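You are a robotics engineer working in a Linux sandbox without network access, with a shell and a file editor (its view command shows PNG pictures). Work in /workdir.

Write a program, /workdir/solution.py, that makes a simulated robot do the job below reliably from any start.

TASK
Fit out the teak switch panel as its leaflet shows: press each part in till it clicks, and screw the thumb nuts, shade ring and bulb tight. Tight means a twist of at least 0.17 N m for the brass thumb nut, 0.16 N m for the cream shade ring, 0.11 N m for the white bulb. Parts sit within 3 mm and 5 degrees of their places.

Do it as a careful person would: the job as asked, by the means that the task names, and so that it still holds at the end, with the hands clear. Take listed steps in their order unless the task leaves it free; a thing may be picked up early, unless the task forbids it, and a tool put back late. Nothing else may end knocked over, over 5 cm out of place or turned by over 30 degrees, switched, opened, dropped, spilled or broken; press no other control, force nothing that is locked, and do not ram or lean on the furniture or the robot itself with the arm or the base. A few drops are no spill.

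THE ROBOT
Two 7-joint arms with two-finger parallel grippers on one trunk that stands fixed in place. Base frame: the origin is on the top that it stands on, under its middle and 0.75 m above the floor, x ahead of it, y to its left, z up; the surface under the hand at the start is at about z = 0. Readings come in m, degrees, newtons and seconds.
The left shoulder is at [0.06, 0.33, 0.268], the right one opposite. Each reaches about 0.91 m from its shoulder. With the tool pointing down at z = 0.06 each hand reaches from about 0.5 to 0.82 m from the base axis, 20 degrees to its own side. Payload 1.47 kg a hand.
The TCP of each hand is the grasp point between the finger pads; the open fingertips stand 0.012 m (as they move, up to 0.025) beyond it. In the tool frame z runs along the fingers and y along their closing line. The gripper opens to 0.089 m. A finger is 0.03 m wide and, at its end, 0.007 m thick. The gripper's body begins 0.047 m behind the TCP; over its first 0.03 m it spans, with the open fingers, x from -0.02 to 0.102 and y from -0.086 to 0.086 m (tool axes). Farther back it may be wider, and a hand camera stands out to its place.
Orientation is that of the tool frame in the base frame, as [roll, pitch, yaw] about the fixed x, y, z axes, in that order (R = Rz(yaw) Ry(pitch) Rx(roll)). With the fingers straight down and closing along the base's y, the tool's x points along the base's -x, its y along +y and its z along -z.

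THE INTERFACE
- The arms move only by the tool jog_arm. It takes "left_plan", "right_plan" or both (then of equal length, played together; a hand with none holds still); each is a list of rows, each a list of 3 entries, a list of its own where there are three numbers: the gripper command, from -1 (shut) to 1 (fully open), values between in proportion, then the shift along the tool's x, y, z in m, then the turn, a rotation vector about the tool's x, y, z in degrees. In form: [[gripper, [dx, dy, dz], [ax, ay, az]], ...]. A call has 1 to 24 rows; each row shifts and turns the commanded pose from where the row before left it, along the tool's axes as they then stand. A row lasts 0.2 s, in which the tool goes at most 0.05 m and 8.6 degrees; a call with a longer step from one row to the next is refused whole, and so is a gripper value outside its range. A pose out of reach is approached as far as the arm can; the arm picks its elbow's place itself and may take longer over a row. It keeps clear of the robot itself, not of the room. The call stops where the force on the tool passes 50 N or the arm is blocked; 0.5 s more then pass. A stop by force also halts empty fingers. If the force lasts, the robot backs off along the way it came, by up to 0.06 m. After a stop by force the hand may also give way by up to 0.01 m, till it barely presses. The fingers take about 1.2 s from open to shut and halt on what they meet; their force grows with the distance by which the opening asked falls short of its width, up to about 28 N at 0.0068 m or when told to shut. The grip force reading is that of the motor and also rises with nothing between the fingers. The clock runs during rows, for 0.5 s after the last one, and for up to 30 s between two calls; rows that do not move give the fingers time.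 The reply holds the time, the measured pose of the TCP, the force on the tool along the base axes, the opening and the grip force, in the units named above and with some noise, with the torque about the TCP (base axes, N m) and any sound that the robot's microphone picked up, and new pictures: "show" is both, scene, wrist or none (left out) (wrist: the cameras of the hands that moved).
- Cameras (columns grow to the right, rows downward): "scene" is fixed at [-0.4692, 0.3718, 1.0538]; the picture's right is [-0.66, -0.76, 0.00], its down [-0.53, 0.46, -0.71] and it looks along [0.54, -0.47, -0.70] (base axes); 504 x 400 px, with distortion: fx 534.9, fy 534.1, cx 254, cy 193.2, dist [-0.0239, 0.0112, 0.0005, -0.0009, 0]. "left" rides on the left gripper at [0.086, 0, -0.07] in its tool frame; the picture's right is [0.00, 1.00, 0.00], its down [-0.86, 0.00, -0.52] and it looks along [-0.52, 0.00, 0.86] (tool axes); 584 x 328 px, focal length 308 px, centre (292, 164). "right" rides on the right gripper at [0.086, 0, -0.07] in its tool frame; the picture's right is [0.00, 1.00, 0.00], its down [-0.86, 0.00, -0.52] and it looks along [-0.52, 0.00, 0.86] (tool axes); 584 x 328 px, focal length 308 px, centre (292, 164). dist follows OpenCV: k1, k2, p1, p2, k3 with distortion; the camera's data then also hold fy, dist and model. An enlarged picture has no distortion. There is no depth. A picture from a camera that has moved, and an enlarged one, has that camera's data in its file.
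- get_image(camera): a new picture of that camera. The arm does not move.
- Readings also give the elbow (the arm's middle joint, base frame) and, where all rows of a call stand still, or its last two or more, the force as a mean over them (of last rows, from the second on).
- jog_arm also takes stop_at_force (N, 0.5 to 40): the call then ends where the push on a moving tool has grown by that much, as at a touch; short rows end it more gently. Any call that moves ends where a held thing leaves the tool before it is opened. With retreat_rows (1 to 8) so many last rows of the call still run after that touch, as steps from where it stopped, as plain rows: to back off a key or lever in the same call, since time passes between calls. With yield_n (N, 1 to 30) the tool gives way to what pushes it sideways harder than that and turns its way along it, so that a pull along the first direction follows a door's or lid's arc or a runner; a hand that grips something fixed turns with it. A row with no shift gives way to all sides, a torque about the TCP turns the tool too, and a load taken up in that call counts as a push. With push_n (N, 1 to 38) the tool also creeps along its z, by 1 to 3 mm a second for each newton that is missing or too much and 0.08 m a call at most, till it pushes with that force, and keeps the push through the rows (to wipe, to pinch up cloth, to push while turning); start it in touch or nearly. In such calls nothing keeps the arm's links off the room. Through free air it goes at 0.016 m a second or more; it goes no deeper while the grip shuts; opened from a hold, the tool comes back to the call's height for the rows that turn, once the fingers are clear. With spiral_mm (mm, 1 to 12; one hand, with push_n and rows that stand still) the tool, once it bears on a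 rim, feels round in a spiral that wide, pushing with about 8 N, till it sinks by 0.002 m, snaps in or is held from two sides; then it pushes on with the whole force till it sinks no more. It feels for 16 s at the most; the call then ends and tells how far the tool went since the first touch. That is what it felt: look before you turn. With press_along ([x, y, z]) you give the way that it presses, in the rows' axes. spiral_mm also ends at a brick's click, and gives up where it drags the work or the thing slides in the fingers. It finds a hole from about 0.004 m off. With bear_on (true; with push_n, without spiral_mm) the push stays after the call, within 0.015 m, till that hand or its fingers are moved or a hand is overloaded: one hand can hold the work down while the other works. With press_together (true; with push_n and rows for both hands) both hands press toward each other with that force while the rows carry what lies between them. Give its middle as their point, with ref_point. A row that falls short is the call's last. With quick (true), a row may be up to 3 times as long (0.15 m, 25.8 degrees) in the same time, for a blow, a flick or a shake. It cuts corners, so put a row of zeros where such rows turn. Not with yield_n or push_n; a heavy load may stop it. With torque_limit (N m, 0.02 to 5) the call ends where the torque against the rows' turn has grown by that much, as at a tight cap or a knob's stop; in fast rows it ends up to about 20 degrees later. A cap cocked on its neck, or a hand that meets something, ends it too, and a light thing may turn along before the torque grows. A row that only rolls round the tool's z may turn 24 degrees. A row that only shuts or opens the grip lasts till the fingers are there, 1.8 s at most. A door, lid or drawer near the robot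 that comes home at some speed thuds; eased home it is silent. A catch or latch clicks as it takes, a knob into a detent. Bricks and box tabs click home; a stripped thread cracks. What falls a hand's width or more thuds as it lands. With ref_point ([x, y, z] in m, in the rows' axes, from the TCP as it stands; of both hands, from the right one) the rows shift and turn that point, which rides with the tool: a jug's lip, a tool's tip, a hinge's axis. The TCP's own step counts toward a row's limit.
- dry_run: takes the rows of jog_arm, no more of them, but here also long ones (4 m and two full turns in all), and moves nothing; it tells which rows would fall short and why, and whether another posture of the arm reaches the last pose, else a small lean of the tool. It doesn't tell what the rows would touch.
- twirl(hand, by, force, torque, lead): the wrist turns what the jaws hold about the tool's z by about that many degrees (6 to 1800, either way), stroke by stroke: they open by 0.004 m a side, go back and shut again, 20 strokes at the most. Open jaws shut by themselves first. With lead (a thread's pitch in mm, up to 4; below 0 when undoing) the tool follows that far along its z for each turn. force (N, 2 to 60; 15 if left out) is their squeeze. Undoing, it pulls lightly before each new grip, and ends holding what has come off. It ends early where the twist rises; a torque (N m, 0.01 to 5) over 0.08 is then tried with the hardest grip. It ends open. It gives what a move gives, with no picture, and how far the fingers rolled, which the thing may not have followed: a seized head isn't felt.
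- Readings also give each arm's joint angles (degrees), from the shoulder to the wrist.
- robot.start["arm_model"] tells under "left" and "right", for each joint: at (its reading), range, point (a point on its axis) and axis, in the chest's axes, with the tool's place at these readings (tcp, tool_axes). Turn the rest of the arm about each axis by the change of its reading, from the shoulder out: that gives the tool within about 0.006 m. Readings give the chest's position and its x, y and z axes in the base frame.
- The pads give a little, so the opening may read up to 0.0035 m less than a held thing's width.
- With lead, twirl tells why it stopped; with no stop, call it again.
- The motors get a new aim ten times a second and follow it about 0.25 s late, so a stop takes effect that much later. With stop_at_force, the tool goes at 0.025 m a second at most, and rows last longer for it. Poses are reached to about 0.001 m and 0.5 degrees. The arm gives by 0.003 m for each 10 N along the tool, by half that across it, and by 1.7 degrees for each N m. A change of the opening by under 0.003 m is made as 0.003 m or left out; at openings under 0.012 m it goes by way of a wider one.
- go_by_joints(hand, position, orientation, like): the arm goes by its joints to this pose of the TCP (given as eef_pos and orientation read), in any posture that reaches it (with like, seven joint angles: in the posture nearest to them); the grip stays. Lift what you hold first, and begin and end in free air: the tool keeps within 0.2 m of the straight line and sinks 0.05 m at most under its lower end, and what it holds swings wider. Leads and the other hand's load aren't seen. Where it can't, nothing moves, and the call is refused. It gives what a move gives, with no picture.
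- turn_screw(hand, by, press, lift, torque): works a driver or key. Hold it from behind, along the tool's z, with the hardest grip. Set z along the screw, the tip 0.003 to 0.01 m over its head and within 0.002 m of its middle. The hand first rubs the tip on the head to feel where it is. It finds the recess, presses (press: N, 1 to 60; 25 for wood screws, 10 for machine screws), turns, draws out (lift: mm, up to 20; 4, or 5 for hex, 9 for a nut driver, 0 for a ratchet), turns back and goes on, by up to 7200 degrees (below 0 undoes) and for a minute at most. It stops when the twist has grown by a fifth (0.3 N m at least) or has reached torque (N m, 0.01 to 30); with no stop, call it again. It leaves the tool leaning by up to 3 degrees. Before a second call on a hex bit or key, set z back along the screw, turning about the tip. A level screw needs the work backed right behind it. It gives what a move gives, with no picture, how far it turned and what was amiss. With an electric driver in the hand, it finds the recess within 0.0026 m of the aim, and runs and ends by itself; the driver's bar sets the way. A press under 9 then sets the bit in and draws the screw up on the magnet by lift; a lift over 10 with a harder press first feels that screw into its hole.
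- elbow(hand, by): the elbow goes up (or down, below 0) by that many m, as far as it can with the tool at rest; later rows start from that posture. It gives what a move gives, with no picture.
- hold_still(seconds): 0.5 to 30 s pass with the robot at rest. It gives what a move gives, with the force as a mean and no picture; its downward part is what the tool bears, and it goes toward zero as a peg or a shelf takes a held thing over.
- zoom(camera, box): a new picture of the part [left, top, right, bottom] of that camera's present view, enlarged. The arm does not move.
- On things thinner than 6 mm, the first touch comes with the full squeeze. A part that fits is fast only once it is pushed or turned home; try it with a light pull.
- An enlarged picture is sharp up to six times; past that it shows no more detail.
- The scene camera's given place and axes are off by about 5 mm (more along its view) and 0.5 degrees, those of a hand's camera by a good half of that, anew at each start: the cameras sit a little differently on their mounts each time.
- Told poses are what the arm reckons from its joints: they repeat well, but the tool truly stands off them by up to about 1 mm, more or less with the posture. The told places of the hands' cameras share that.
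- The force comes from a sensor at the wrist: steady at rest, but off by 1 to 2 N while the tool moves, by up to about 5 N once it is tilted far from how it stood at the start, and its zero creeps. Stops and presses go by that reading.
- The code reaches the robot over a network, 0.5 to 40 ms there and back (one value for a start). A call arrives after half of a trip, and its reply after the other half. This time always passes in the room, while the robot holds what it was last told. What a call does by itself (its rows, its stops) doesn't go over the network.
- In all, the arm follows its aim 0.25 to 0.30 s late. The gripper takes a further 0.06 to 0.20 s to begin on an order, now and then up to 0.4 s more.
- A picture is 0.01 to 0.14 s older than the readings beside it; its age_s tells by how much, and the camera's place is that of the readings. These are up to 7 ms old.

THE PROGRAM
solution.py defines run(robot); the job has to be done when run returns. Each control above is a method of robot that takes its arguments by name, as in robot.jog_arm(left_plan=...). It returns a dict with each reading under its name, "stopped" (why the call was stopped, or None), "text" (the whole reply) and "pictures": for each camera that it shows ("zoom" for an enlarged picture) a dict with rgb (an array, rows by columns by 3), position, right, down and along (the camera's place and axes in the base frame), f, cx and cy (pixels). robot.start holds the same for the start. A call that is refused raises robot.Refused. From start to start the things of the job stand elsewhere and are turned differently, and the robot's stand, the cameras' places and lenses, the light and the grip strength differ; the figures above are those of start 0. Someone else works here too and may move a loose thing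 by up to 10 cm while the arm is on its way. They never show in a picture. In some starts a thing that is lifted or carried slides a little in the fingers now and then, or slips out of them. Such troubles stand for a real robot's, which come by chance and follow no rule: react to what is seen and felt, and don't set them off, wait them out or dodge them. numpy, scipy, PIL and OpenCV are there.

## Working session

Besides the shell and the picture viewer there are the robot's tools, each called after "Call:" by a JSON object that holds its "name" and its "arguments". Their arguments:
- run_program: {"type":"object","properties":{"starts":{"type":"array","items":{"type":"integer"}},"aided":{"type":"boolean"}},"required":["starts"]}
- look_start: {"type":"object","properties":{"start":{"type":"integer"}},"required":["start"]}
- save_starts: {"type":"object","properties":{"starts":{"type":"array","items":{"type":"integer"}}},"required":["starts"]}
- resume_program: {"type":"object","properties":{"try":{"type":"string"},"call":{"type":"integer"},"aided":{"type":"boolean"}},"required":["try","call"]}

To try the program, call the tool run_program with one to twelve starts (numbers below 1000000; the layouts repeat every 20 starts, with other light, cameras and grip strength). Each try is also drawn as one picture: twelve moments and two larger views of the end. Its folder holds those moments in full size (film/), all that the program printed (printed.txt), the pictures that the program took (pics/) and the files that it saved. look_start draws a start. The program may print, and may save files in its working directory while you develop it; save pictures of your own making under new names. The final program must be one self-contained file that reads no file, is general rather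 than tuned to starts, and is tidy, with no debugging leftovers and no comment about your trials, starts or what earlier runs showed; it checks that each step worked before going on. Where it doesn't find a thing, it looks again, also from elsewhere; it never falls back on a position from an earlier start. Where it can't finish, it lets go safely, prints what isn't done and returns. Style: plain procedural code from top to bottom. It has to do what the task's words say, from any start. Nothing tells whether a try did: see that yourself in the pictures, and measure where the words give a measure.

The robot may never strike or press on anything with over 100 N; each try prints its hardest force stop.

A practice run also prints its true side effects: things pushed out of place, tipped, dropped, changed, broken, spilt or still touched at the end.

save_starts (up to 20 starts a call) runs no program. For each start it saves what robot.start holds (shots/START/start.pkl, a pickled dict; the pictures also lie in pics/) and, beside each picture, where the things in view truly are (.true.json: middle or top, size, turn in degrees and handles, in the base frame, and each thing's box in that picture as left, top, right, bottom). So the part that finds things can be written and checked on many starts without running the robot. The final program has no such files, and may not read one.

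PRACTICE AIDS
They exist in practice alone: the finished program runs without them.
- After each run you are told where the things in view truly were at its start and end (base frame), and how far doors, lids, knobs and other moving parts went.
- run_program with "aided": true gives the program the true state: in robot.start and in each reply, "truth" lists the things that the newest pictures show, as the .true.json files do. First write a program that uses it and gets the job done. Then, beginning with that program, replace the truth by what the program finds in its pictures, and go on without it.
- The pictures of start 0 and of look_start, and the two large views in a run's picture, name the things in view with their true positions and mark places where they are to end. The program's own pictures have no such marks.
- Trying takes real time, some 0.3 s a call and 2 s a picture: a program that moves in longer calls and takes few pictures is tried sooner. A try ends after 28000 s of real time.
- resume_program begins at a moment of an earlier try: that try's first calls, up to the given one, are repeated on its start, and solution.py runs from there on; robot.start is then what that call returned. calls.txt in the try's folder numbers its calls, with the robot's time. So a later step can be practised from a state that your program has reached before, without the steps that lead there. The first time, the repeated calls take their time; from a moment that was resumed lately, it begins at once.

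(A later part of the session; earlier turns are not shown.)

```bash
cd /workdir/dev; ls; wc -l g1.py r0.py k1.py p0.py c0.py v0.py d0.py; cat g1.py r0.py
```

```text
c0.py
d0.py
data.py
e1.py
e10.py
e11.py
e12.py
e13.py
e14.py
e2.py
e3.py
e4.py
e5.py
e6.py
e7.py
e8.py
e9.py
g0.py
g1.py
k0.py
k1.py
m0.py
meas.py
mk.sh
p0.py
r0.py
sheet.py
t1.py
t2.py
t3.py
t4.py
t5.py
t6.py
v0.py
w0.py
w1.py
x0.py
x1.py
x2.py
x3.py
x4.py
  119 g1.py
  134 r0.py
   54 k1.py
  141 p0.py
  167 c0.py
  184 v0.py
  193 d0.py
  992 total
import heapq

import cv2
import numpy as np
from scipy.optimize import least_squares
from scipy.spatial import ConvexHull
from scipy.spatial.transform import Rotation

MM = 0.001
UP = np.array([0.0, 0.0, 1.0])

# ---------------------------------------------------------------- poses


def turn(axis, degrees):
    """4x4 turn about the x, y or z axis."""
    pose = np.eye(4)
    i, j = {"x": (1, 2), "y": (2, 0), "z": (0, 1)}[axis]
    c, s = np.cos(np.radians(degrees)), np.sin(np.radians(degrees))
    pose[i, i], pose[i, j], pose[j, i], pose[j, j] = c, -s, s, c
    return pose


def shift(x=0.0, y=0.0, z=0.0):
    pose = np.eye(4)
    pose[:3, 3] = x, y, z
    return pose


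def step_pose(step):
    """Pose from three shifts (m) and a rotation vector (rad)."""
    pose = shift(*step[:3])
    pose[:3, :3] = cv2.Rodrigues(np.array(step[3:], float))[0]
    return pose


def pose_step(pose):
    return np.r_[pose[:3, 3], Rotation.from_matrix(pose[:3, :3]).as_rotvec()]


def inverse(pose):
    back = np.eye(4)
    back[:3, :3] = pose[:3, :3].T
    back[:3, 3] = -pose[:3, :3].T @ pose[:3, 3]
    return back


def carried(pose, points):
    return np.asarray(points) @ pose[:3, :3].T + pose[:3, 3]


def apart(a, b):
    """Distance (m) and angle (degrees) between two poses."""
    cosine = (np.sum(a[:3, :3] * b[:3, :3]) - 1) / 2
    return np.linalg.norm(a[:3, 3] - b[:3, 3]), np.degrees(np.arccos(np.clip(cosine, -1, 1)))


def heading(direction):
    return np.degrees(np.arctan2(direction[1], direction[0]))


# ---------------------------------------------------------------- shapes (given in mm)


def oblong(width, depth, z, radius=0.01, x=0.0, y=0.0):
    angles = np.radians([0, 45, 90] if radius > 0.5 else [45])
    points = []
    for quarter, (sx, sy) in enumerate([(1, 1), (-1, 1), (-1, -1), (1, -1)]):
        for a in angles + quarter * np.pi / 2:
            points.append([x + sx * (width / 2 - radius) + radius * np.cos(a),
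                           y + sy * (depth / 2 - radius) + radius * np.sin(a), z])
    return np.array(points) * MM


def circle(radius, z, x=0.0, y=0.0):
    a = np.linspace(0, 2 * np.pi, 24 if radius > 4.5 else 12, endpoint=False)
    return np.stack([x + radius * np.cos(a), y + radius * np.sin(a), z + 0 * a], 1) * MM


def block(width, depth, low, high, radius=2.0, bevels=(0.0, 0.0), taper=0.0):
    """Corner points of a block with rounded uprights and bevelled lower and upper rims."""
    levels = [(low, bevels[0]), (low + bevels[0], 0), (high - bevels[1], taper), (high, taper + bevels[1])]
    return np.vstack([oblong(width - 2 * less, depth - 2 * less, z, max(radius - less + taper, 0.6))
                      for z, less in levels])


def turned(profile, x=0.0, y=0.0):
    """Corner points of a round body from (radius, height) pairs."""
    return np.vstack([circle(radius, z, x, y) for radius, z in profile])


def convex_body(points):
    """Faces and edges of the hull of some points; each edge knows the normals on its two sides."""
    hull = ConvexHull(points)
    normals = hull.equations[:, :3]
    edges = []
    for face, (corners, neighbours) in enumerate(zip(hull.simplices, hull.neighbors)):
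        for k, other in enumerate(neighbours):
            if other > face and normals[face] @ normals[other] < 0.99999:
                edges.append([points[corners[k - 1]], points[corners[k - 2]], normals[face], normals[other]])
    return {"points": points[hull.vertices], "planes": np.unique(hull.equations.round(6), axis=0),
            "edges": np.array(edges)}


def make_shape(bodies, marks=()):
    """A shape of convex bodies; marks are closed outlines, anticlockwise as seen from outside."""
    bodies = [convex_body(points) for points in bodies]
    edges = [body["edges"] for body in bodies]
    for outline in marks:
        following = np.roll(outline, -1, 0)
        normal = np.cross(outline, following).sum(0)
        normal = np.tile(normal / np.linalg.norm(normal), (len(outline), 1))
        edges.append(np.stack([outline, following, normal, normal], 1))
    edges = np.vstack(edges)
    bend = np.sum(edges[:, 2] * edges[:, 3], 1)
    points = np.vstack([body["points"] for body in bodies])
    middle = (points.min(0) + points.max(0)) / 2
    return {"bodies": bodies, "marks": marks, "edges": edges, "sharp": (bend < 0.4) | (bend > 0.99999),
            "points": points, "low": points.min(0), "high": points.max(0), "middle": middle, "radius": np.linalg.norm(points - middle, axis=1).max()}
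from g1 import *

# ---------------------------------------------------------------- moving the arms

HANDS = ("left", "right")
WIDEST = 0.0887
TRAVEL_HEIGHT = 0.19
state = {"robot": None, "reading": None, "aim": {}, "grip": {}, "shoulder": {}, "mount": {}, "things": [],
         "table tint": {}}


def tool_pose(hand):
    reading = state["reading"]
    pose = shift(*reading[hand + "_eef_pos"])
    pose[:3, :3] = Rotation.from_euler("xyz", reading[hand + "_orientation"], degrees=True).as_matrix()
    return pose


def finger_gap(hand):
    return state["reading"][hand + "_finger_gap"]


def tip_reach(gap):
    """How far the fingertips stand beyond the TCP at this opening."""
    return np.sqrt(0.055 ** 2 - (0.0355 - (WIDEST - gap) / 2) ** 2) - 0.030


def raised(pose, height):
    return shift(z=height) @ pose


def call(control, **arguments):
    """Runs a control that gives readings, and keeps them."""
    state["reading"] = getattr(state["robot"], control)(**arguments)
    for hand in HANDS:
        distance, angle = apart(state["aim"][hand], tool_pose(hand))
        if distance > 0.002 or angle > 1.2:
            state["aim"][hand] = tool_pose(hand)
    trace(control, arguments)  # DEV
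    return state["reading"]


def rows_through(start, poses, grip, pace, swing):
    """Rows that take the tool straight from pose to pose, each at most pace (m) and swing (degrees) long."""
    rows = []
    for goal in poses:
        step = pose_step(inverse(start) @ goal)
        count = int(max(1, np.ceil(np.linalg.norm(step[:3]) / pace), np.ceil(np.degrees(np.linalg.norm(step[3:])) / swing)))
        for done in range(count):
            along = Rotation.from_rotvec(-step[3:] * done / count).apply(step[:3]) / count
            rows.append([grip, along.tolist(), (np.degrees(step[3:]) / count).tolist()])
        start = goal
    return rows


def still_rows(hand, count):
    return [[state["grip"][hand], [0.0, 0.0, 0.0], [0.0, 0.0, 0.0]]] * count


def jog(hand, poses, pace=0.045, rest=1, **options):
    """Moves the tool through the poses; tells whether it got to the last one unhindered."""
    rows = rows_through(state["aim"][hand], poses, state["grip"][hand], pace, 8.4) + still_rows(hand, rest)
    state["aim"][hand] = poses[-1]
    for first in range(0, len(rows), 24):
        reply = call("jog_arm", **{hand + "_plan": rows[first:first + 24]}, **options)
        if reply["stopped"]:
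            state["aim"][hand] = tool_pose(hand)
            return False
        state["aim"][hand] = poses[-1]
    distance, angle = apart(poses[-1], tool_pose(hand))
    if (distance > 0.002 or angle > 1.2) and not options:
        hold(hand)
        distance, angle = apart(poses[-1], tool_pose(hand))
        log("SETTLE", distance, angle)  # DEV
    if distance > 0.003 or angle > 2:
        state["aim"][hand] = tool_pose(hand)
        return False
    return True


def hold(hand, count=2, **options):
    reply = call("jog_arm", **{hand + "_plan": still_rows(hand, count)}, **options)
    if options:
        state["aim"][hand] = tool_pose(hand)
    return reply


def set_fingers(hand, opening):
    state["grip"][hand] = float(np.clip(2 * opening / WIDEST - 1, -1, 1))
    return hold(hand, 1)


def in_reach(hand, poses):
    """Asks the robot whether the tool can go straight through these poses."""
    rows = rows_through(state["aim"][hand], poses, state["grip"][hand], 1.0, 170)
    try:
        answer = state["robot"].dry_run(**{hand + "_plan": rows})["text"]
    except state["robot"].Refused:
        return False
    if "fall short" in answer: print("   dry", answer[:200])  # DEV
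    return "fall short" not in answer


def polar(hand, pose):
    """A tool pose as bearing, radius and height from the shoulder's column, roll, and lean."""
    out = pose[:2, 3] - state["shoulder"][hand][:2]
    bearing = heading(out)
    axes = (turn("z", -bearing) @ pose @ turn("x", 180))[:3, :3]
    lean = np.cross(UP, axes[:, 2])
    lean *= np.arccos(np.clip(axes[2, 2], -1, 1)) / (np.linalg.norm(lean) + 1e-12)
    roll = heading(Rotation.from_rotvec(-lean).apply(axes[:, 0]))
    return np.array([bearing, np.linalg.norm(out), pose[2, 3], roll, lean[0], lean[1]])


def from_polar(hand, values):
    bearing, radius, height, roll, lean_x, lean_y = values
    column = shift(*state["shoulder"][hand][:2], height) @ turn("z", bearing)
    return column @ step_pose([radius, 0, 0, lean_x, lean_y, 0]) @ turn("z", roll) @ turn("x", 180)


def route(hand, start, goal, height=TRAVEL_HEIGHT, radii=(0.24, 0.42)):
    """Poses from start to goal: straight up, round the shoulder's column, and straight down."""
    first, last = polar(hand, start), polar(hand, goal)
    if abs(first[3]) > 150 and start is state["aim"][hand]:
        wound = state["reading"][hand + "_joint angles"][6] * (1 if hand == "left" else -1)
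        first[3] += 360 * np.round((wound - first[3]) / 360)
    first[2], last[2] = max(first[2], height), max(last[2], height)
    stops = [first]
    steps = int(max(abs(last[0] - first[0]) / 30, abs(last[3] - first[3]) / 100))
    for share in np.arange(1, steps + 1) / (steps + 1):
        stops.append(first + share * (last - first))
        stops[-1][1] = np.clip(stops[-1][1], *radii)
    poses = [from_polar(hand, values) for values in stops + [last]]
    return poses[int(start[2, 3] >= height):len(poses) - int(goal[2, 3] >= height)] + [goal]
```

```bash
cd /workdir/dev; cat k1.py p0.py c0.py
```

```text
from r0 import *

# ---------------------------------------------------------------- the arm's postures

JOINT_RANGE = np.array([[-172, 172], [-115, 116], [-172, 172], [5, 180.7], [-172, 172], [-5, 175], [-170, 170]])
UPPER_ARM = np.array([0.0525, 0.0, 0.293])
FOREARM = np.array([-0.0775, 0.0, 0.3425])
WRIST = np.array([-0.076, 0.0, 0.247])
JOINT_SENSE = {"left": np.array([-1, 1, -1, 1, -1, 1, -1]), "right": np.ones(7)}


def turns(axis, degrees):
    return Rotation.from_euler(axis, np.reshape(degrees, (-1, 1)), degrees=True).as_matrix()


def easiest_posture(hand, tool):
    """The elbow-up joint angles for a tool pose, their strain, and where elbow and wrist lie; None out of reach."""
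    shoulder = state["shoulder"][hand]
    roll = np.arange(-168.0, 169, 3)
    wrist_axes = tool[:3, :3] @ turns("z", -roll - 180)
    line = tool[:3, 3] - wrist_axes @ WRIST - shoulder
    span = np.linalg.norm(line, axis=1)
    line /= span[:, None]
    upper, fore = np.linalg.norm(UPPER_ARM), np.linalg.norm(FOREARM)
    crook = np.arctan2(UPPER_ARM[0], UPPER_ARM[2]) - np.arctan2(FOREARM[0], FOREARM[2])
    bend = np.arccos(np.clip((span ** 2 - upper ** 2 - fore ** 2) / (2 * upper * fore), -1, 1)) + crook
    inner = UPPER_ARM + turns("y", np.degrees(bend)) @ FOREARM
    lean = np.arctan2(inner[:, 0], inner[:, 2])
    along = np.sum(wrist_axes[:, :, 1] * line, 1)
    side = wrist_axes[:, :, 1] - along[:, None] * line
    size = np.linalg.norm(side, axis=1) + 1e-9
    side /= size[:, None]
    cosine = -along / size / np.tan(bend - lean)
    best = None
    for way in (1, -1):
        sine = way * np.sqrt(np.clip(1 - cosine ** 2, 0, 1))
        normal = side * np.clip(cosine, -1, 1)[:, None] + np.cross(line, side) * sine[:, None]
        arm = np.stack([normal, np.cross(line, normal), line], 2) @ turns("y", -np.degrees(lean))
        rest = (arm @ turns("y", np.degrees(bend))).transpose(0, 2, 1) @ wrist_axes
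        flip = np.where(arm[:, 2, 0] < 0, 1, -1)
        joints = np.degrees([np.arctan2(flip * arm[:, 1, 2], flip * arm[:, 0, 2]),
                             flip * np.arccos(np.clip(arm[:, 2, 2], -1, 1)),
                             np.arctan2(flip * arm[:, 2, 1], -flip * arm[:, 2, 0]), bend,
                             np.arctan2(-rest[:, 0, 1], rest[:, 1, 1]), np.arctan2(-rest[:, 2, 0], rest[:, 2, 2]),
                             np.radians(roll)]).T
        room = np.minimum(joints - JOINT_RANGE[:, 0], JOINT_RANGE[:, 1] - joints)
        strain = (joints[:, 2] / 50) ** 2 + (joints[:, 4] / 100) ** 2 + np.sum(np.exp(-room / [9, 9, 9, 4, 9, 9, 20]), 1)
        strain += np.exp((span - upper - fore) / 0.015) * 2
        strain[(room.min(1) < 0) | (np.abs(cosine) > 1) | (span > upper + fore - 0.002)] = np.inf
        k = strain.argmin()
        if np.isfinite(strain[k]) and (best is None or strain[k] < best["strain"]):
            best = {"joints": joints[k] * JOINT_SENSE[hand], "strain": strain[k],
                    "elbow": shoulder + arm[k] @ UPPER_ARM, "wrist": shoulder + line[k] * span[k]}
    return best
from k1 import *

# ---------------------------------------------------------------- the parts (mm, z up from the foot)


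def side_marks(width, places, breadth, low, high):
    """Outlines of the brass contacts on both long sides of a leg."""
    outlines = []
    for y in places:
        outline = np.array([[width / 2, y + dy * breadth / 2, z]
                            for dy, z in ((-1, low), (1, low), (1, high), (-1, high))]) * MM
        outlines += [outline, outline * [-1, -1, 1]]
    return outlines


def dome(radius, middle, height, angles):
    return [(radius * np.cos(a), middle + height * np.sin(a)) for a in np.radians(angles)]


def pins(radius, length):
    return [turned([(radius - 0.6, 0), (radius, 1), (radius, length)], x) for x in (-9.5, 9.5)]


def module_shape(top):
    return make_shape([block(20.2, 38.2, 0, 18, 1.5, (2, 0)), block(24, 46, 18, 30.2, 1.7, (1, 1)), top],
                      side_marks(20.2, (-10.1, 10.1), 5.4, 7.5, 12.3))


BOARD_TOP = 33
SLOTS = [-117 + 29 * number for number in range(7)]
STUDS = (-143, 83)
NEAR_ROW, FAR_ROW = -45, 38
BOARD = make_shape(
    [block(330, 160, 0, BOARD_TOP, 4), turned([(27, BOARD_TOP), (27, 40.7), (23.5, 44.2)], 112, FAR_ROW),
     turned([(18, 44.2), (18, 66.5), (17, 67.5)], 112, FAR_ROW)]
    + [turned([(radius, low), (radius, high)], x, NEAR_ROW)
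       for x in STUDS for radius, low, high in ((8, BOARD_TOP, 45.5), (2.8, 45.5, 68))],
    [oblong(21, 39, BOARD_TOP, x=x, y=NEAR_ROW) for x in SLOTS] + [oblong(39, 39, BOARD_TOP, x=134, y=NEAR_ROW)]
    + [oblong(47, 39, BOARD_TOP, x=x, y=FAR_ROW) for x in (-38, 26)]
    + [oblong(23, 45, BOARD_TOP, x=x, y=FAR_ROW) for x in (-135, -95)] + [circle(14.3, 67.5, 112, FAR_ROW)])
RACK = make_shape([block(170, 56, 0, 22, 3)],
                  [circle(13.7, 22, 58)] + [circle(3, 22, x + side) for x in (2, -60) for side in (-9.5, 9.5)])

# The least and the most by which a colour is lighter, warmer and greener than the table.
COLOURS = {"table": ((-0.8, -0.09, -0.03), (0.27, 0.09, 0.03)), "teak": ((-0.9, 0.15, -0.12), (0.2, 0.6, -0.02)),
           "oak": ((-0.6, 0.1, 0.0), (0.4, 0.6, 0.12)), "cream": ((0.12, -0.24, -0.02), (0.8, -0.05, 0.05)),
           "white": ((-0.2, -2, -0.25), (2, -0.2, 0.03)), "grey": ((-0.7, -0.6, -0.09), (0.45, -0.2, 0.02)),
           "black": ((-4, -0.7, -0.11), (0.0, -0.16, 0.02)), "plain": ((-4, -0.7, -0.11), (2, -0.16, 0.02)),
           "brown": ((-2, -0.25, -0.22), (0.1, 0.55, -0.075)), "red": ((-2, 0, -1), (0.5, 2, -0.22)),
           "brass": ((-1.5, 0.15, 0.1), (1, 2, 0.6)), "green": ((-2, -0.9, 0.07), (1, -0.05, 1)),
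           "blue": ((-1, -3, -0.5), (1, -0.62, 0.3))}

# A grip is (bearing, width, middle and half breadth of the gripped faces, their lower and upper end, cost).
# "turns" is how many turns about z look alike (0: round), "entry" how far above its seat a part first touches,
# "solid" how much of its outline its colour fills, "thread" the pitch (mm), the twist to ask for and the squeeze.
SWITCH = {"shape": module_shape(block(13, 23.6, 30.2, 44, 2, (0, 1), 1.2)), "turns": 2, "entry": 17.5,
          "grips": [(0, 46, 0, 11, 18, 30, 0), (90, 24, 0, 22, 18, 30, 0),
                    (90, 12.6, 0, 10, 31, 44, 0.8), (0, 23, 0, 5, 31, 44, 1.5)]}
SOCKET = {"shape": make_shape([block(45.5, 37.6, 0, 17.7, 1.5, (1.5, 0)), block(52, 46, 17.7, 30, 3)],
                              [circle(2.75, 30, x) for x in (-9.5, 9.5)] + [circle(2.4, 30.2, 0, y) for y in (-17, 17)]),
          "turns": 2, "entry": 17.5, "grips": [(0, 46, 0, 23, 18, 30, 0), (90, 52, 0, 20, 18, 30, 0)]}
KINDS = {
    "board": {"shape": BOARD, "colour": "teak", "turns": 1, "solid": 0.6, "deck": BOARD_TOP},
    "rack": {"shape": RACK, "colour": "oak", "turns": 1, "solid": 0.5, "deck": 22},
    "cover strip": {"shape": make_shape([block(250, 54, 0, 10, 4.4)],
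                                        [oblong(16, 28, 10, x=29 * number) for number in range(-3, 4)]
                                        + [circle(3.1, 10, x) for x in (-113, 113)]),
                    "colour": "cream", "turns": 2, "solid": 0.6, "deck": 10, "entry": 23,
                    "grips": [(0, 54, x, 20, 0, 10, abs(x) / 25) for x in (0, -25, 25, -50, 50)]},
    "red module": dict(SWITCH, colour="red"),
    "white module": dict(SWITCH, colour="white"),
    "brown module": dict(SWITCH, colour="brown"),
    "bell module": {"shape": module_shape(turned([(6.3, 30.2), (6, 43), (5.2, 44)])), "colour": "black", "turns": 2,
                    "entry": 17.5,
                    "grips": SWITCH["grips"][:2] + [(90, 12.3, 0, 2, 31, 44, 2), (0, 12.3, 0, 2, 31, 44, 2)]},
    "thumb nut": {"shape": make_shape([turned([(7.9, 0), (7.9, 6.4)]), turned([(11.85, 6.4), (11.85, 18)])],
                                      [circle(3.15, 18), circle(3.15, 0)[::-1]]),
                  "colour": "brass", "turns": 0, "entry": 12, "thread": (1.0, 0.24, 15),
                  "grips": [(0, 23.7, 0, 2, 6.5, 18, 0)]},
    "fuse carrier": {"shape": make_shape([block(22.3, 44.3, 0, 18, 1.5, (1.5, 0)), block(28, 52, 18, 29.5, 3.2, (1.2, 1.8)),
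                                          block(15.8, 41.2, 29.5, 44.2, 4, (0, 1.5), 1)],
                                         side_marks(22.3, (-14, 14), 7, 4.5, 14)
                                         + [circle(4.6, 44.4, 0, y) for y in (-11, 11)]),
                     "colour": "white", "turns": 2, "entry": 17.5,
                     "grips": [(0, 52, 0, 11, 18, 29, 0), (90, 28, 0, 23, 18, 29, 0),
                               (90, 15.5, 0, 17, 30, 44, 0.6), (0, 41, 0, 5, 30, 44, 1)]},
    "white socket": dict(SOCKET, colour="white"),
    "brown socket": dict(SOCKET, colour="brown"),
    "shade ring": {"shape": make_shape([turned([(26.75, 0), (26.75, 16)])], [circle(18.9, 16), circle(18.9, 0)[::-1]]),
                   "colour": "cream", "turns": 0, "solid": 0.3, "entry": 23, "thread": (2.0, 0.24, 15),
                   "grips": [(0, 53.5, 0, 2, 1, 16, 0)]},
    "regulator": {"shape": make_shape([block(37.5, 37.5, 0, 18, 1.5, (1.5, 0)), block(46, 46, 18, 30, 3.4, (1, 1)),
                                       turned([(3, 30), (3, 41), (2, 42)])]),
                  "colour": "grey", "turns": 4, "entry": 17.5,
                  "grips": [(0, 46, 0, 20, 18, 30, 0), (90, 46, 0, 20, 18, 30, 0)]},
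    "bulb": {"shape": make_shape([turned([(11.1, 0), (12.6, 2), (12.6, 21.5)]),
                                  turned([(13.5, 21.5), (15.8, 32.8), (18.8, 41.8)]),
                                  turned([(18.8, 41.8)] + dome(22.9, 54.8, 23.2, [-18, 0, 20, 40, 60, 80]))]),
             "colour": "white", "turns": 0, "entry": 21, "thread": (3.0, 0.16, 12), "grips": [(0, 45.8, 0, 3, 46, 62, 0)]},
    "knob": {"shape": make_shape([turned([(13.7, 0), (13.7, 20)])], [circle(9, 20), circle(3.2, 0)[::-1]]),
             "colour": "plain", "turns": 0, "solid": 0.7, "entry": 11, "grips": [(0, 27.4, 0, 2, 2, 20, 0)]},
    "charger": {"shape": make_shape(pins(1.9, 16.5) + [block(36, 22, 16.5, 60, 4, (1.5, 1.5))]), "colour": "black",
                "turns": 2, "solid": 0.8, "entry": 16, "grips": [(90, 36, 0, 9, 19, 58, 0), (0, 22, 0, 15, 19, 58, 0)]},
    "night light": {"shape": make_shape(pins(2.3, 15.6) + [block(36, 26, 15.6, 35.4, 5.6, (1.5, 2)),
                                                           turned([(12.2, 35.4)] + dome(12.4, 50, 12, [0, 25, 50, 75]))]),
                    "colour": "green", "turns": 2, "solid": 0.8, "entry": 16,
                    "grips": [(90, 36, 0, 9, 17, 34, 0), (0, 26, 0, 14, 17, 34, 0)]},
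}

# The leaflet's steps: the parts of each, and where their feet sit on the board (x, y, z in mm).
ROW = ["red", "white", "white", "brown", "white", "brown", "bell"]
STEPS = [[(colour + " module", (x, NEAR_ROW, 15)) for colour, x in zip(ROW, SLOTS)],
         [("cover strip", (-30, NEAR_ROW, 46))],
         [("thumb nut", (x, NEAR_ROW, 56)) for x in STUDS],
         [("fuse carrier", (x, FAR_ROW, 15)) for x in (-135, -95)],
         [("white socket", (-38, FAR_ROW, 15.5)), ("brown socket", (26, FAR_ROW, 15.5))],
         [("shade ring", (112, FAR_ROW, 44.2)), ("regulator", (134, NEAR_ROW, 15))],
         [("bulb", (112, FAR_ROW, 46)), ("knob", (134, NEAR_ROW, 45.5))],
         [("charger", (-38, FAR_ROW, 29.5)), ("night light", (26, FAR_ROW, 29.5))]]


def rest_poses(name):
    """The ways a kind of thing can lie on a level face, upright first, each with the headings that tell it apart."""
    kind = KINDS[name]
    shape, turns = kind["shape"], kind["turns"]
    if "deck" in kind:
        return [(np.eye(4), np.arange(0, 360 / turns, 3))]
    planes = ConvexHull(shape["points"]).equations
    rests = []
    for way in [np.eye(4), turn("x", 90), turn("x", 180)] + [turn("y", 90)] * (turns in (1, 2)):
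        rate = planes[:, :3] @ -way[2, :3]
        face = planes[np.argmax(rate / -(planes[:, :3] @ shape["middle"] + planes[:, 3]))]
        pose = np.eye(4)
        pose[:3, :3] = Rotation.align_vectors([-UP], [way[:3, :3] @ face[:3]])[0].as_matrix() @ way[:3, :3]
        pose = shift(*-carried(pose, shape["middle"])[:2], -face[3]) @ pose
        level = abs(pose[2, 2]) > 0.99
        rests.append((pose, np.arange(0, (360 / turns if turns else 1) if level else 360, 15)))
    return rests


RESTS = {name: rest_poses(name) for name in KINDS}
from p0 import *

# ---------------------------------------------------------------- keeping clear


def box_points(low, high, spacing):
    """Points (m) over the surface of a box that is given in mm."""
    axes = [np.linspace(a, b, int(np.ceil(abs(b - a) / spacing)) + 1) for a, b in zip(low, high)]
    grid = np.stack(np.meshgrid(*axes), -1).reshape(-1, 3)
    return grid[np.any((grid == low) | (grid == high), 1)] * MM


def gripper_boxes(opening, width):
    """Boxes (mm, tool frame) of one finger and its links, at this opening round a thing of this width."""
    inner, tip = opening / MM / 2, tip_reach(width) / MM
    return [((-16, inner, tip - 10), (16, inner + 7, tip)), ((-16, inner, tip - 43), (16, inner + 13, tip - 10)),
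            ((-17, inner, tip - 62), (17, inner + 20, tip - 43)), ((-19, 20, -80), (19, min(inner + 51, 87), tip - 62))]


GRIPPER_BULK = np.vstack([box_points((-27, -53, -80), (27, 53, -45), 14), box_points((-55, -45, -130), (40, 45, -80), 16),
                          box_points((68, -16, -105), (111, 16, -68), 11), box_points((-40, -40, -250), (40, 40, -130), 20)])
COLUMN = make_shape([turned([(63, 0), (63, 10)]), turned([(50, 10), (50, 150), (70, 200), (70, 330)])])
MAST = make_shape([turned([(48, 0), (48, 70)]), turned([(22, 70), (22, 900)])])


def gripper_points(opening, width):
    """Points over the fingers, and over the rest of the gripper."""
    boxes = gripper_boxes(opening, width)
    fingers = np.vstack([box_points(low, high, 4.5) for low, high in boxes[:2]])
    links = np.vstack([box_points(low, high, 10) for low, high in boxes[2:]])
    return np.vstack([fingers, fingers * [1, -1, 1]]), np.vstack([links, links * [1, -1, 1], GRIPPER_BULK])


def finger_shape(gap):
    """Both fingers as they stand in the hand's own pictures."""
    outline = [(gap / MM / 2 + y, tip_reach(gap) / MM + z) for y, z in ((0, 0), (7, 0), (0, -62), (21, -62))]
    return dict(make_shape([np.array([[x, side * y, z] for x in (-16, 16) for y, z in outline]) * MM
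                            for side in (1, -1)]), halo=MM)


def trunk():
    return [(MAST, np.eye(4))] + [(COLUMN, shift(*state["shoulder"][hand][:2])) for hand in HANDS]


def clearance(points, obstacles, enough):
    """The least distance from the points to the obstacles, up to enough; below 0 inside one."""
    least = enough
    for shape, pose in obstacles:
        local = carried(inverse(pose), points)
        local = local[np.all((local > shape["low"] - least) & (local < shape["high"] + least), 1)]
        for body in shape["bodies"] if len(local) else []:
            least = min(least, (local @ body["planes"][:, :3].T + body["planes"][:, 3]).max(1).min())
    return least


def surroundings(*without):
    """Shapes and poses of all that is known to stand on the table."""
    return trunk() + [(thing["shape"], thing["pose"]) for thing in state["things"]
                      if not any(thing is other for other in without)]


def crowding(hand, tool, points, obstacles):
    """The cost of standing at this pose: 0 with room all round, infinite where something would be hit."""
    posture = easiest_posture(hand, tool)
    if posture is None:
        return np.inf
    fingers, bulk = carried(tool, points[0]), carried(tool, points[1])
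    arm = posture["wrist"] + np.linspace(0, 1, 5)[:, None] * (posture["elbow"] - posture["wrist"])
    near = clearance(fingers, obstacles, 0.008)
    far = min(clearance(bulk, obstacles, 0.04), bulk[:, 2].min(), arm[:, 2].min() - 0.06,
              clearance(arm, obstacles[3:], 0.1) - 0.06)
    shaft = carried(tool, [[0, 0, -0.12], [0, 0, -0.18], [0, 0, -0.25]])
    other = state["shoulder"][HANDS[hand == "left"]]
    far = min(far, np.linalg.norm((shaft - other) * [1, 1, 0.5], axis=1).min() - 0.178)
    if near < 0.0008 or fingers[:, 2].min() < 0.001 or far < 0.004:
        return np.inf
    return 4 * np.exp(-near / 0.0015) + 3 * np.exp(-far / 0.012)


# ---------------------------------------------------------------- choosing a grasp


def finger_place(grip, bearing, lean, poses):
    """The tool's pose in a part's frame that lays the pads best on a grip's faces, clear of the table at all poses."""
    _, width, middle, half, low, high, _ = grip
    middle *= np.cos(np.radians(bearing - grip[0]))
    frame = turn("z", bearing)
    across = np.array([np.cos(np.radians(lean)), -np.sin(np.radians(lean))])
    ahead = np.array([across[1], -across[0]])
    face = np.stack(np.meshgrid(np.linspace(-half, half, 9) + middle, np.linspace(low, high, 9)), -1).reshape(-1, 2)
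    centre = face.mean(0)
    tips = centre + np.stack(np.meshgrid(np.arange(-20, 20.1, 1), np.arange(-20, 20.1, 0.5)), -1).reshape(-1, 2)
    for side in (-16, 16):
        if abs(lean) <= 60:
            tips = tips[(tips + side * across)[:, 1] >= low + 2]
        for pose in poses:
            up = (pose @ frame)[2]
            tips = tips[(tips + side * across) @ up[[0, 2]] + up[3] / MM - abs(up[1]) * (width / 2 + 12) >= 2.5]
    offsets = face[None] - tips[:, None]
    covered = (np.abs(offsets @ across) < 15) & (offsets @ ahead < -1) & (offsets @ ahead > -34)
    if not covered.any():
        return None, np.inf
    share = covered.mean(1)
    aside = np.abs(covered @ face[:, 0] / np.maximum(covered.sum(1), 1) - middle)
    cost = (0.12 / (share + 0.01) + aside / 15 + np.linalg.norm(tips - 13 * ahead - centre, axis=1) / 40)
    u, z = tips[cost.argmin()] * MM
    return frame @ shift(u, 0, z) @ turn("y", lean) @ turn("x", 180) @ shift(z=-tip_reach(width * MM)), cost.min()


def slant(tool):
    return np.degrees(np.arccos(np.clip(-tool[2, 2], -1, 1)))


def grasps(thing, leans, landing):
    """Ways to hold a thing as it lies, so that it can also be set down as landing shows."""
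    kind = KINDS[thing["kind"]]
    found = []
    for grip in kind["grips"]:
        for bearing in grip[0] + np.arange(0, 360, 180 if kind["turns"] else 15):
            for lean in leans:
                axes = turn("z", bearing) @ turn("y", lean) @ turn("x", 180)
                if max(slant(thing["pose"] @ axes), slant(landing @ axes)) > 56 or abs((thing["pose"] @ axes)[2, 1]) > 0.35:
                    continue
                hold_pose, cost = finger_place(grip, bearing, lean, [thing["pose"], landing])
                if hold_pose is not None:
                    found.append({"hold": hold_pose, "width": grip[1] * MM, "askew": 0,
                                  "cost": cost + grip[6] + (slant(landing @ axes) / 30) ** 2 + (slant(thing["pose"] @ axes) / 60) ** 2})
    return found


def strain_at(hand, tool):
    posture = easiest_posture(hand, tool)
    return np.inf if posture is None else posture["strain"]


def askew_pose(pose, degrees):
    """A pose turned about the upright through its own place."""
    return shift(*pose[:3, 3]) @ turn("z", degrees) @ shift(*-pose[:3, 3]) @ pose


def ranked_plans(thing, choices, goals, busy):
    """Yields hand, grasp and goal for moving a thing, best first; goals(grasp) lists (pose, cost) pairs."""
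    queue = []
    for grasp in choices:
        for hand in HANDS:
            pick = askew_pose(thing["pose"], grasp["askew"]) @ grasp["hold"]
            cost = grasp["cost"] + 0.6 * strain_at(hand, pick) + 0.4 * (hand != busy)
            for goal, more in goals(hand, grasp) if np.isfinite(cost) else []:
                total = cost + more + strain_at(hand, goal @ grasp["hold"])
                if np.isfinite(total):
                    heapq.heappush(queue, (total, len(queue), dict(grasp, hand=hand, pick=pick, goal=goal)))
    around, later = surroundings(), surroundings(thing)
    count = len(queue)
    while queue:
        cost, _, plan = heapq.heappop(queue)
        if "opening" in plan:
            yield dict(plan, cost=cost)
            continue
        hand, width = plan["hand"], plan["width"]
        span = width + 0.028 * abs(np.sin(np.radians(plan["askew"])))
        more, plan["opening"] = min((crowding(hand, plan["pick"], gripper_points(span + spare, width), around), span + spare)
                                    for spare in (0.016, 0.011, 0.007))
        if np.isfinite(more):
            more += crowding(hand, plan["goal"] @ plan["hold"], gripper_points(width + 0.008, width), later)
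        if np.isfinite(more):
            count += 1
            heapq.heappush(queue, (cost + more, count, plan))
```

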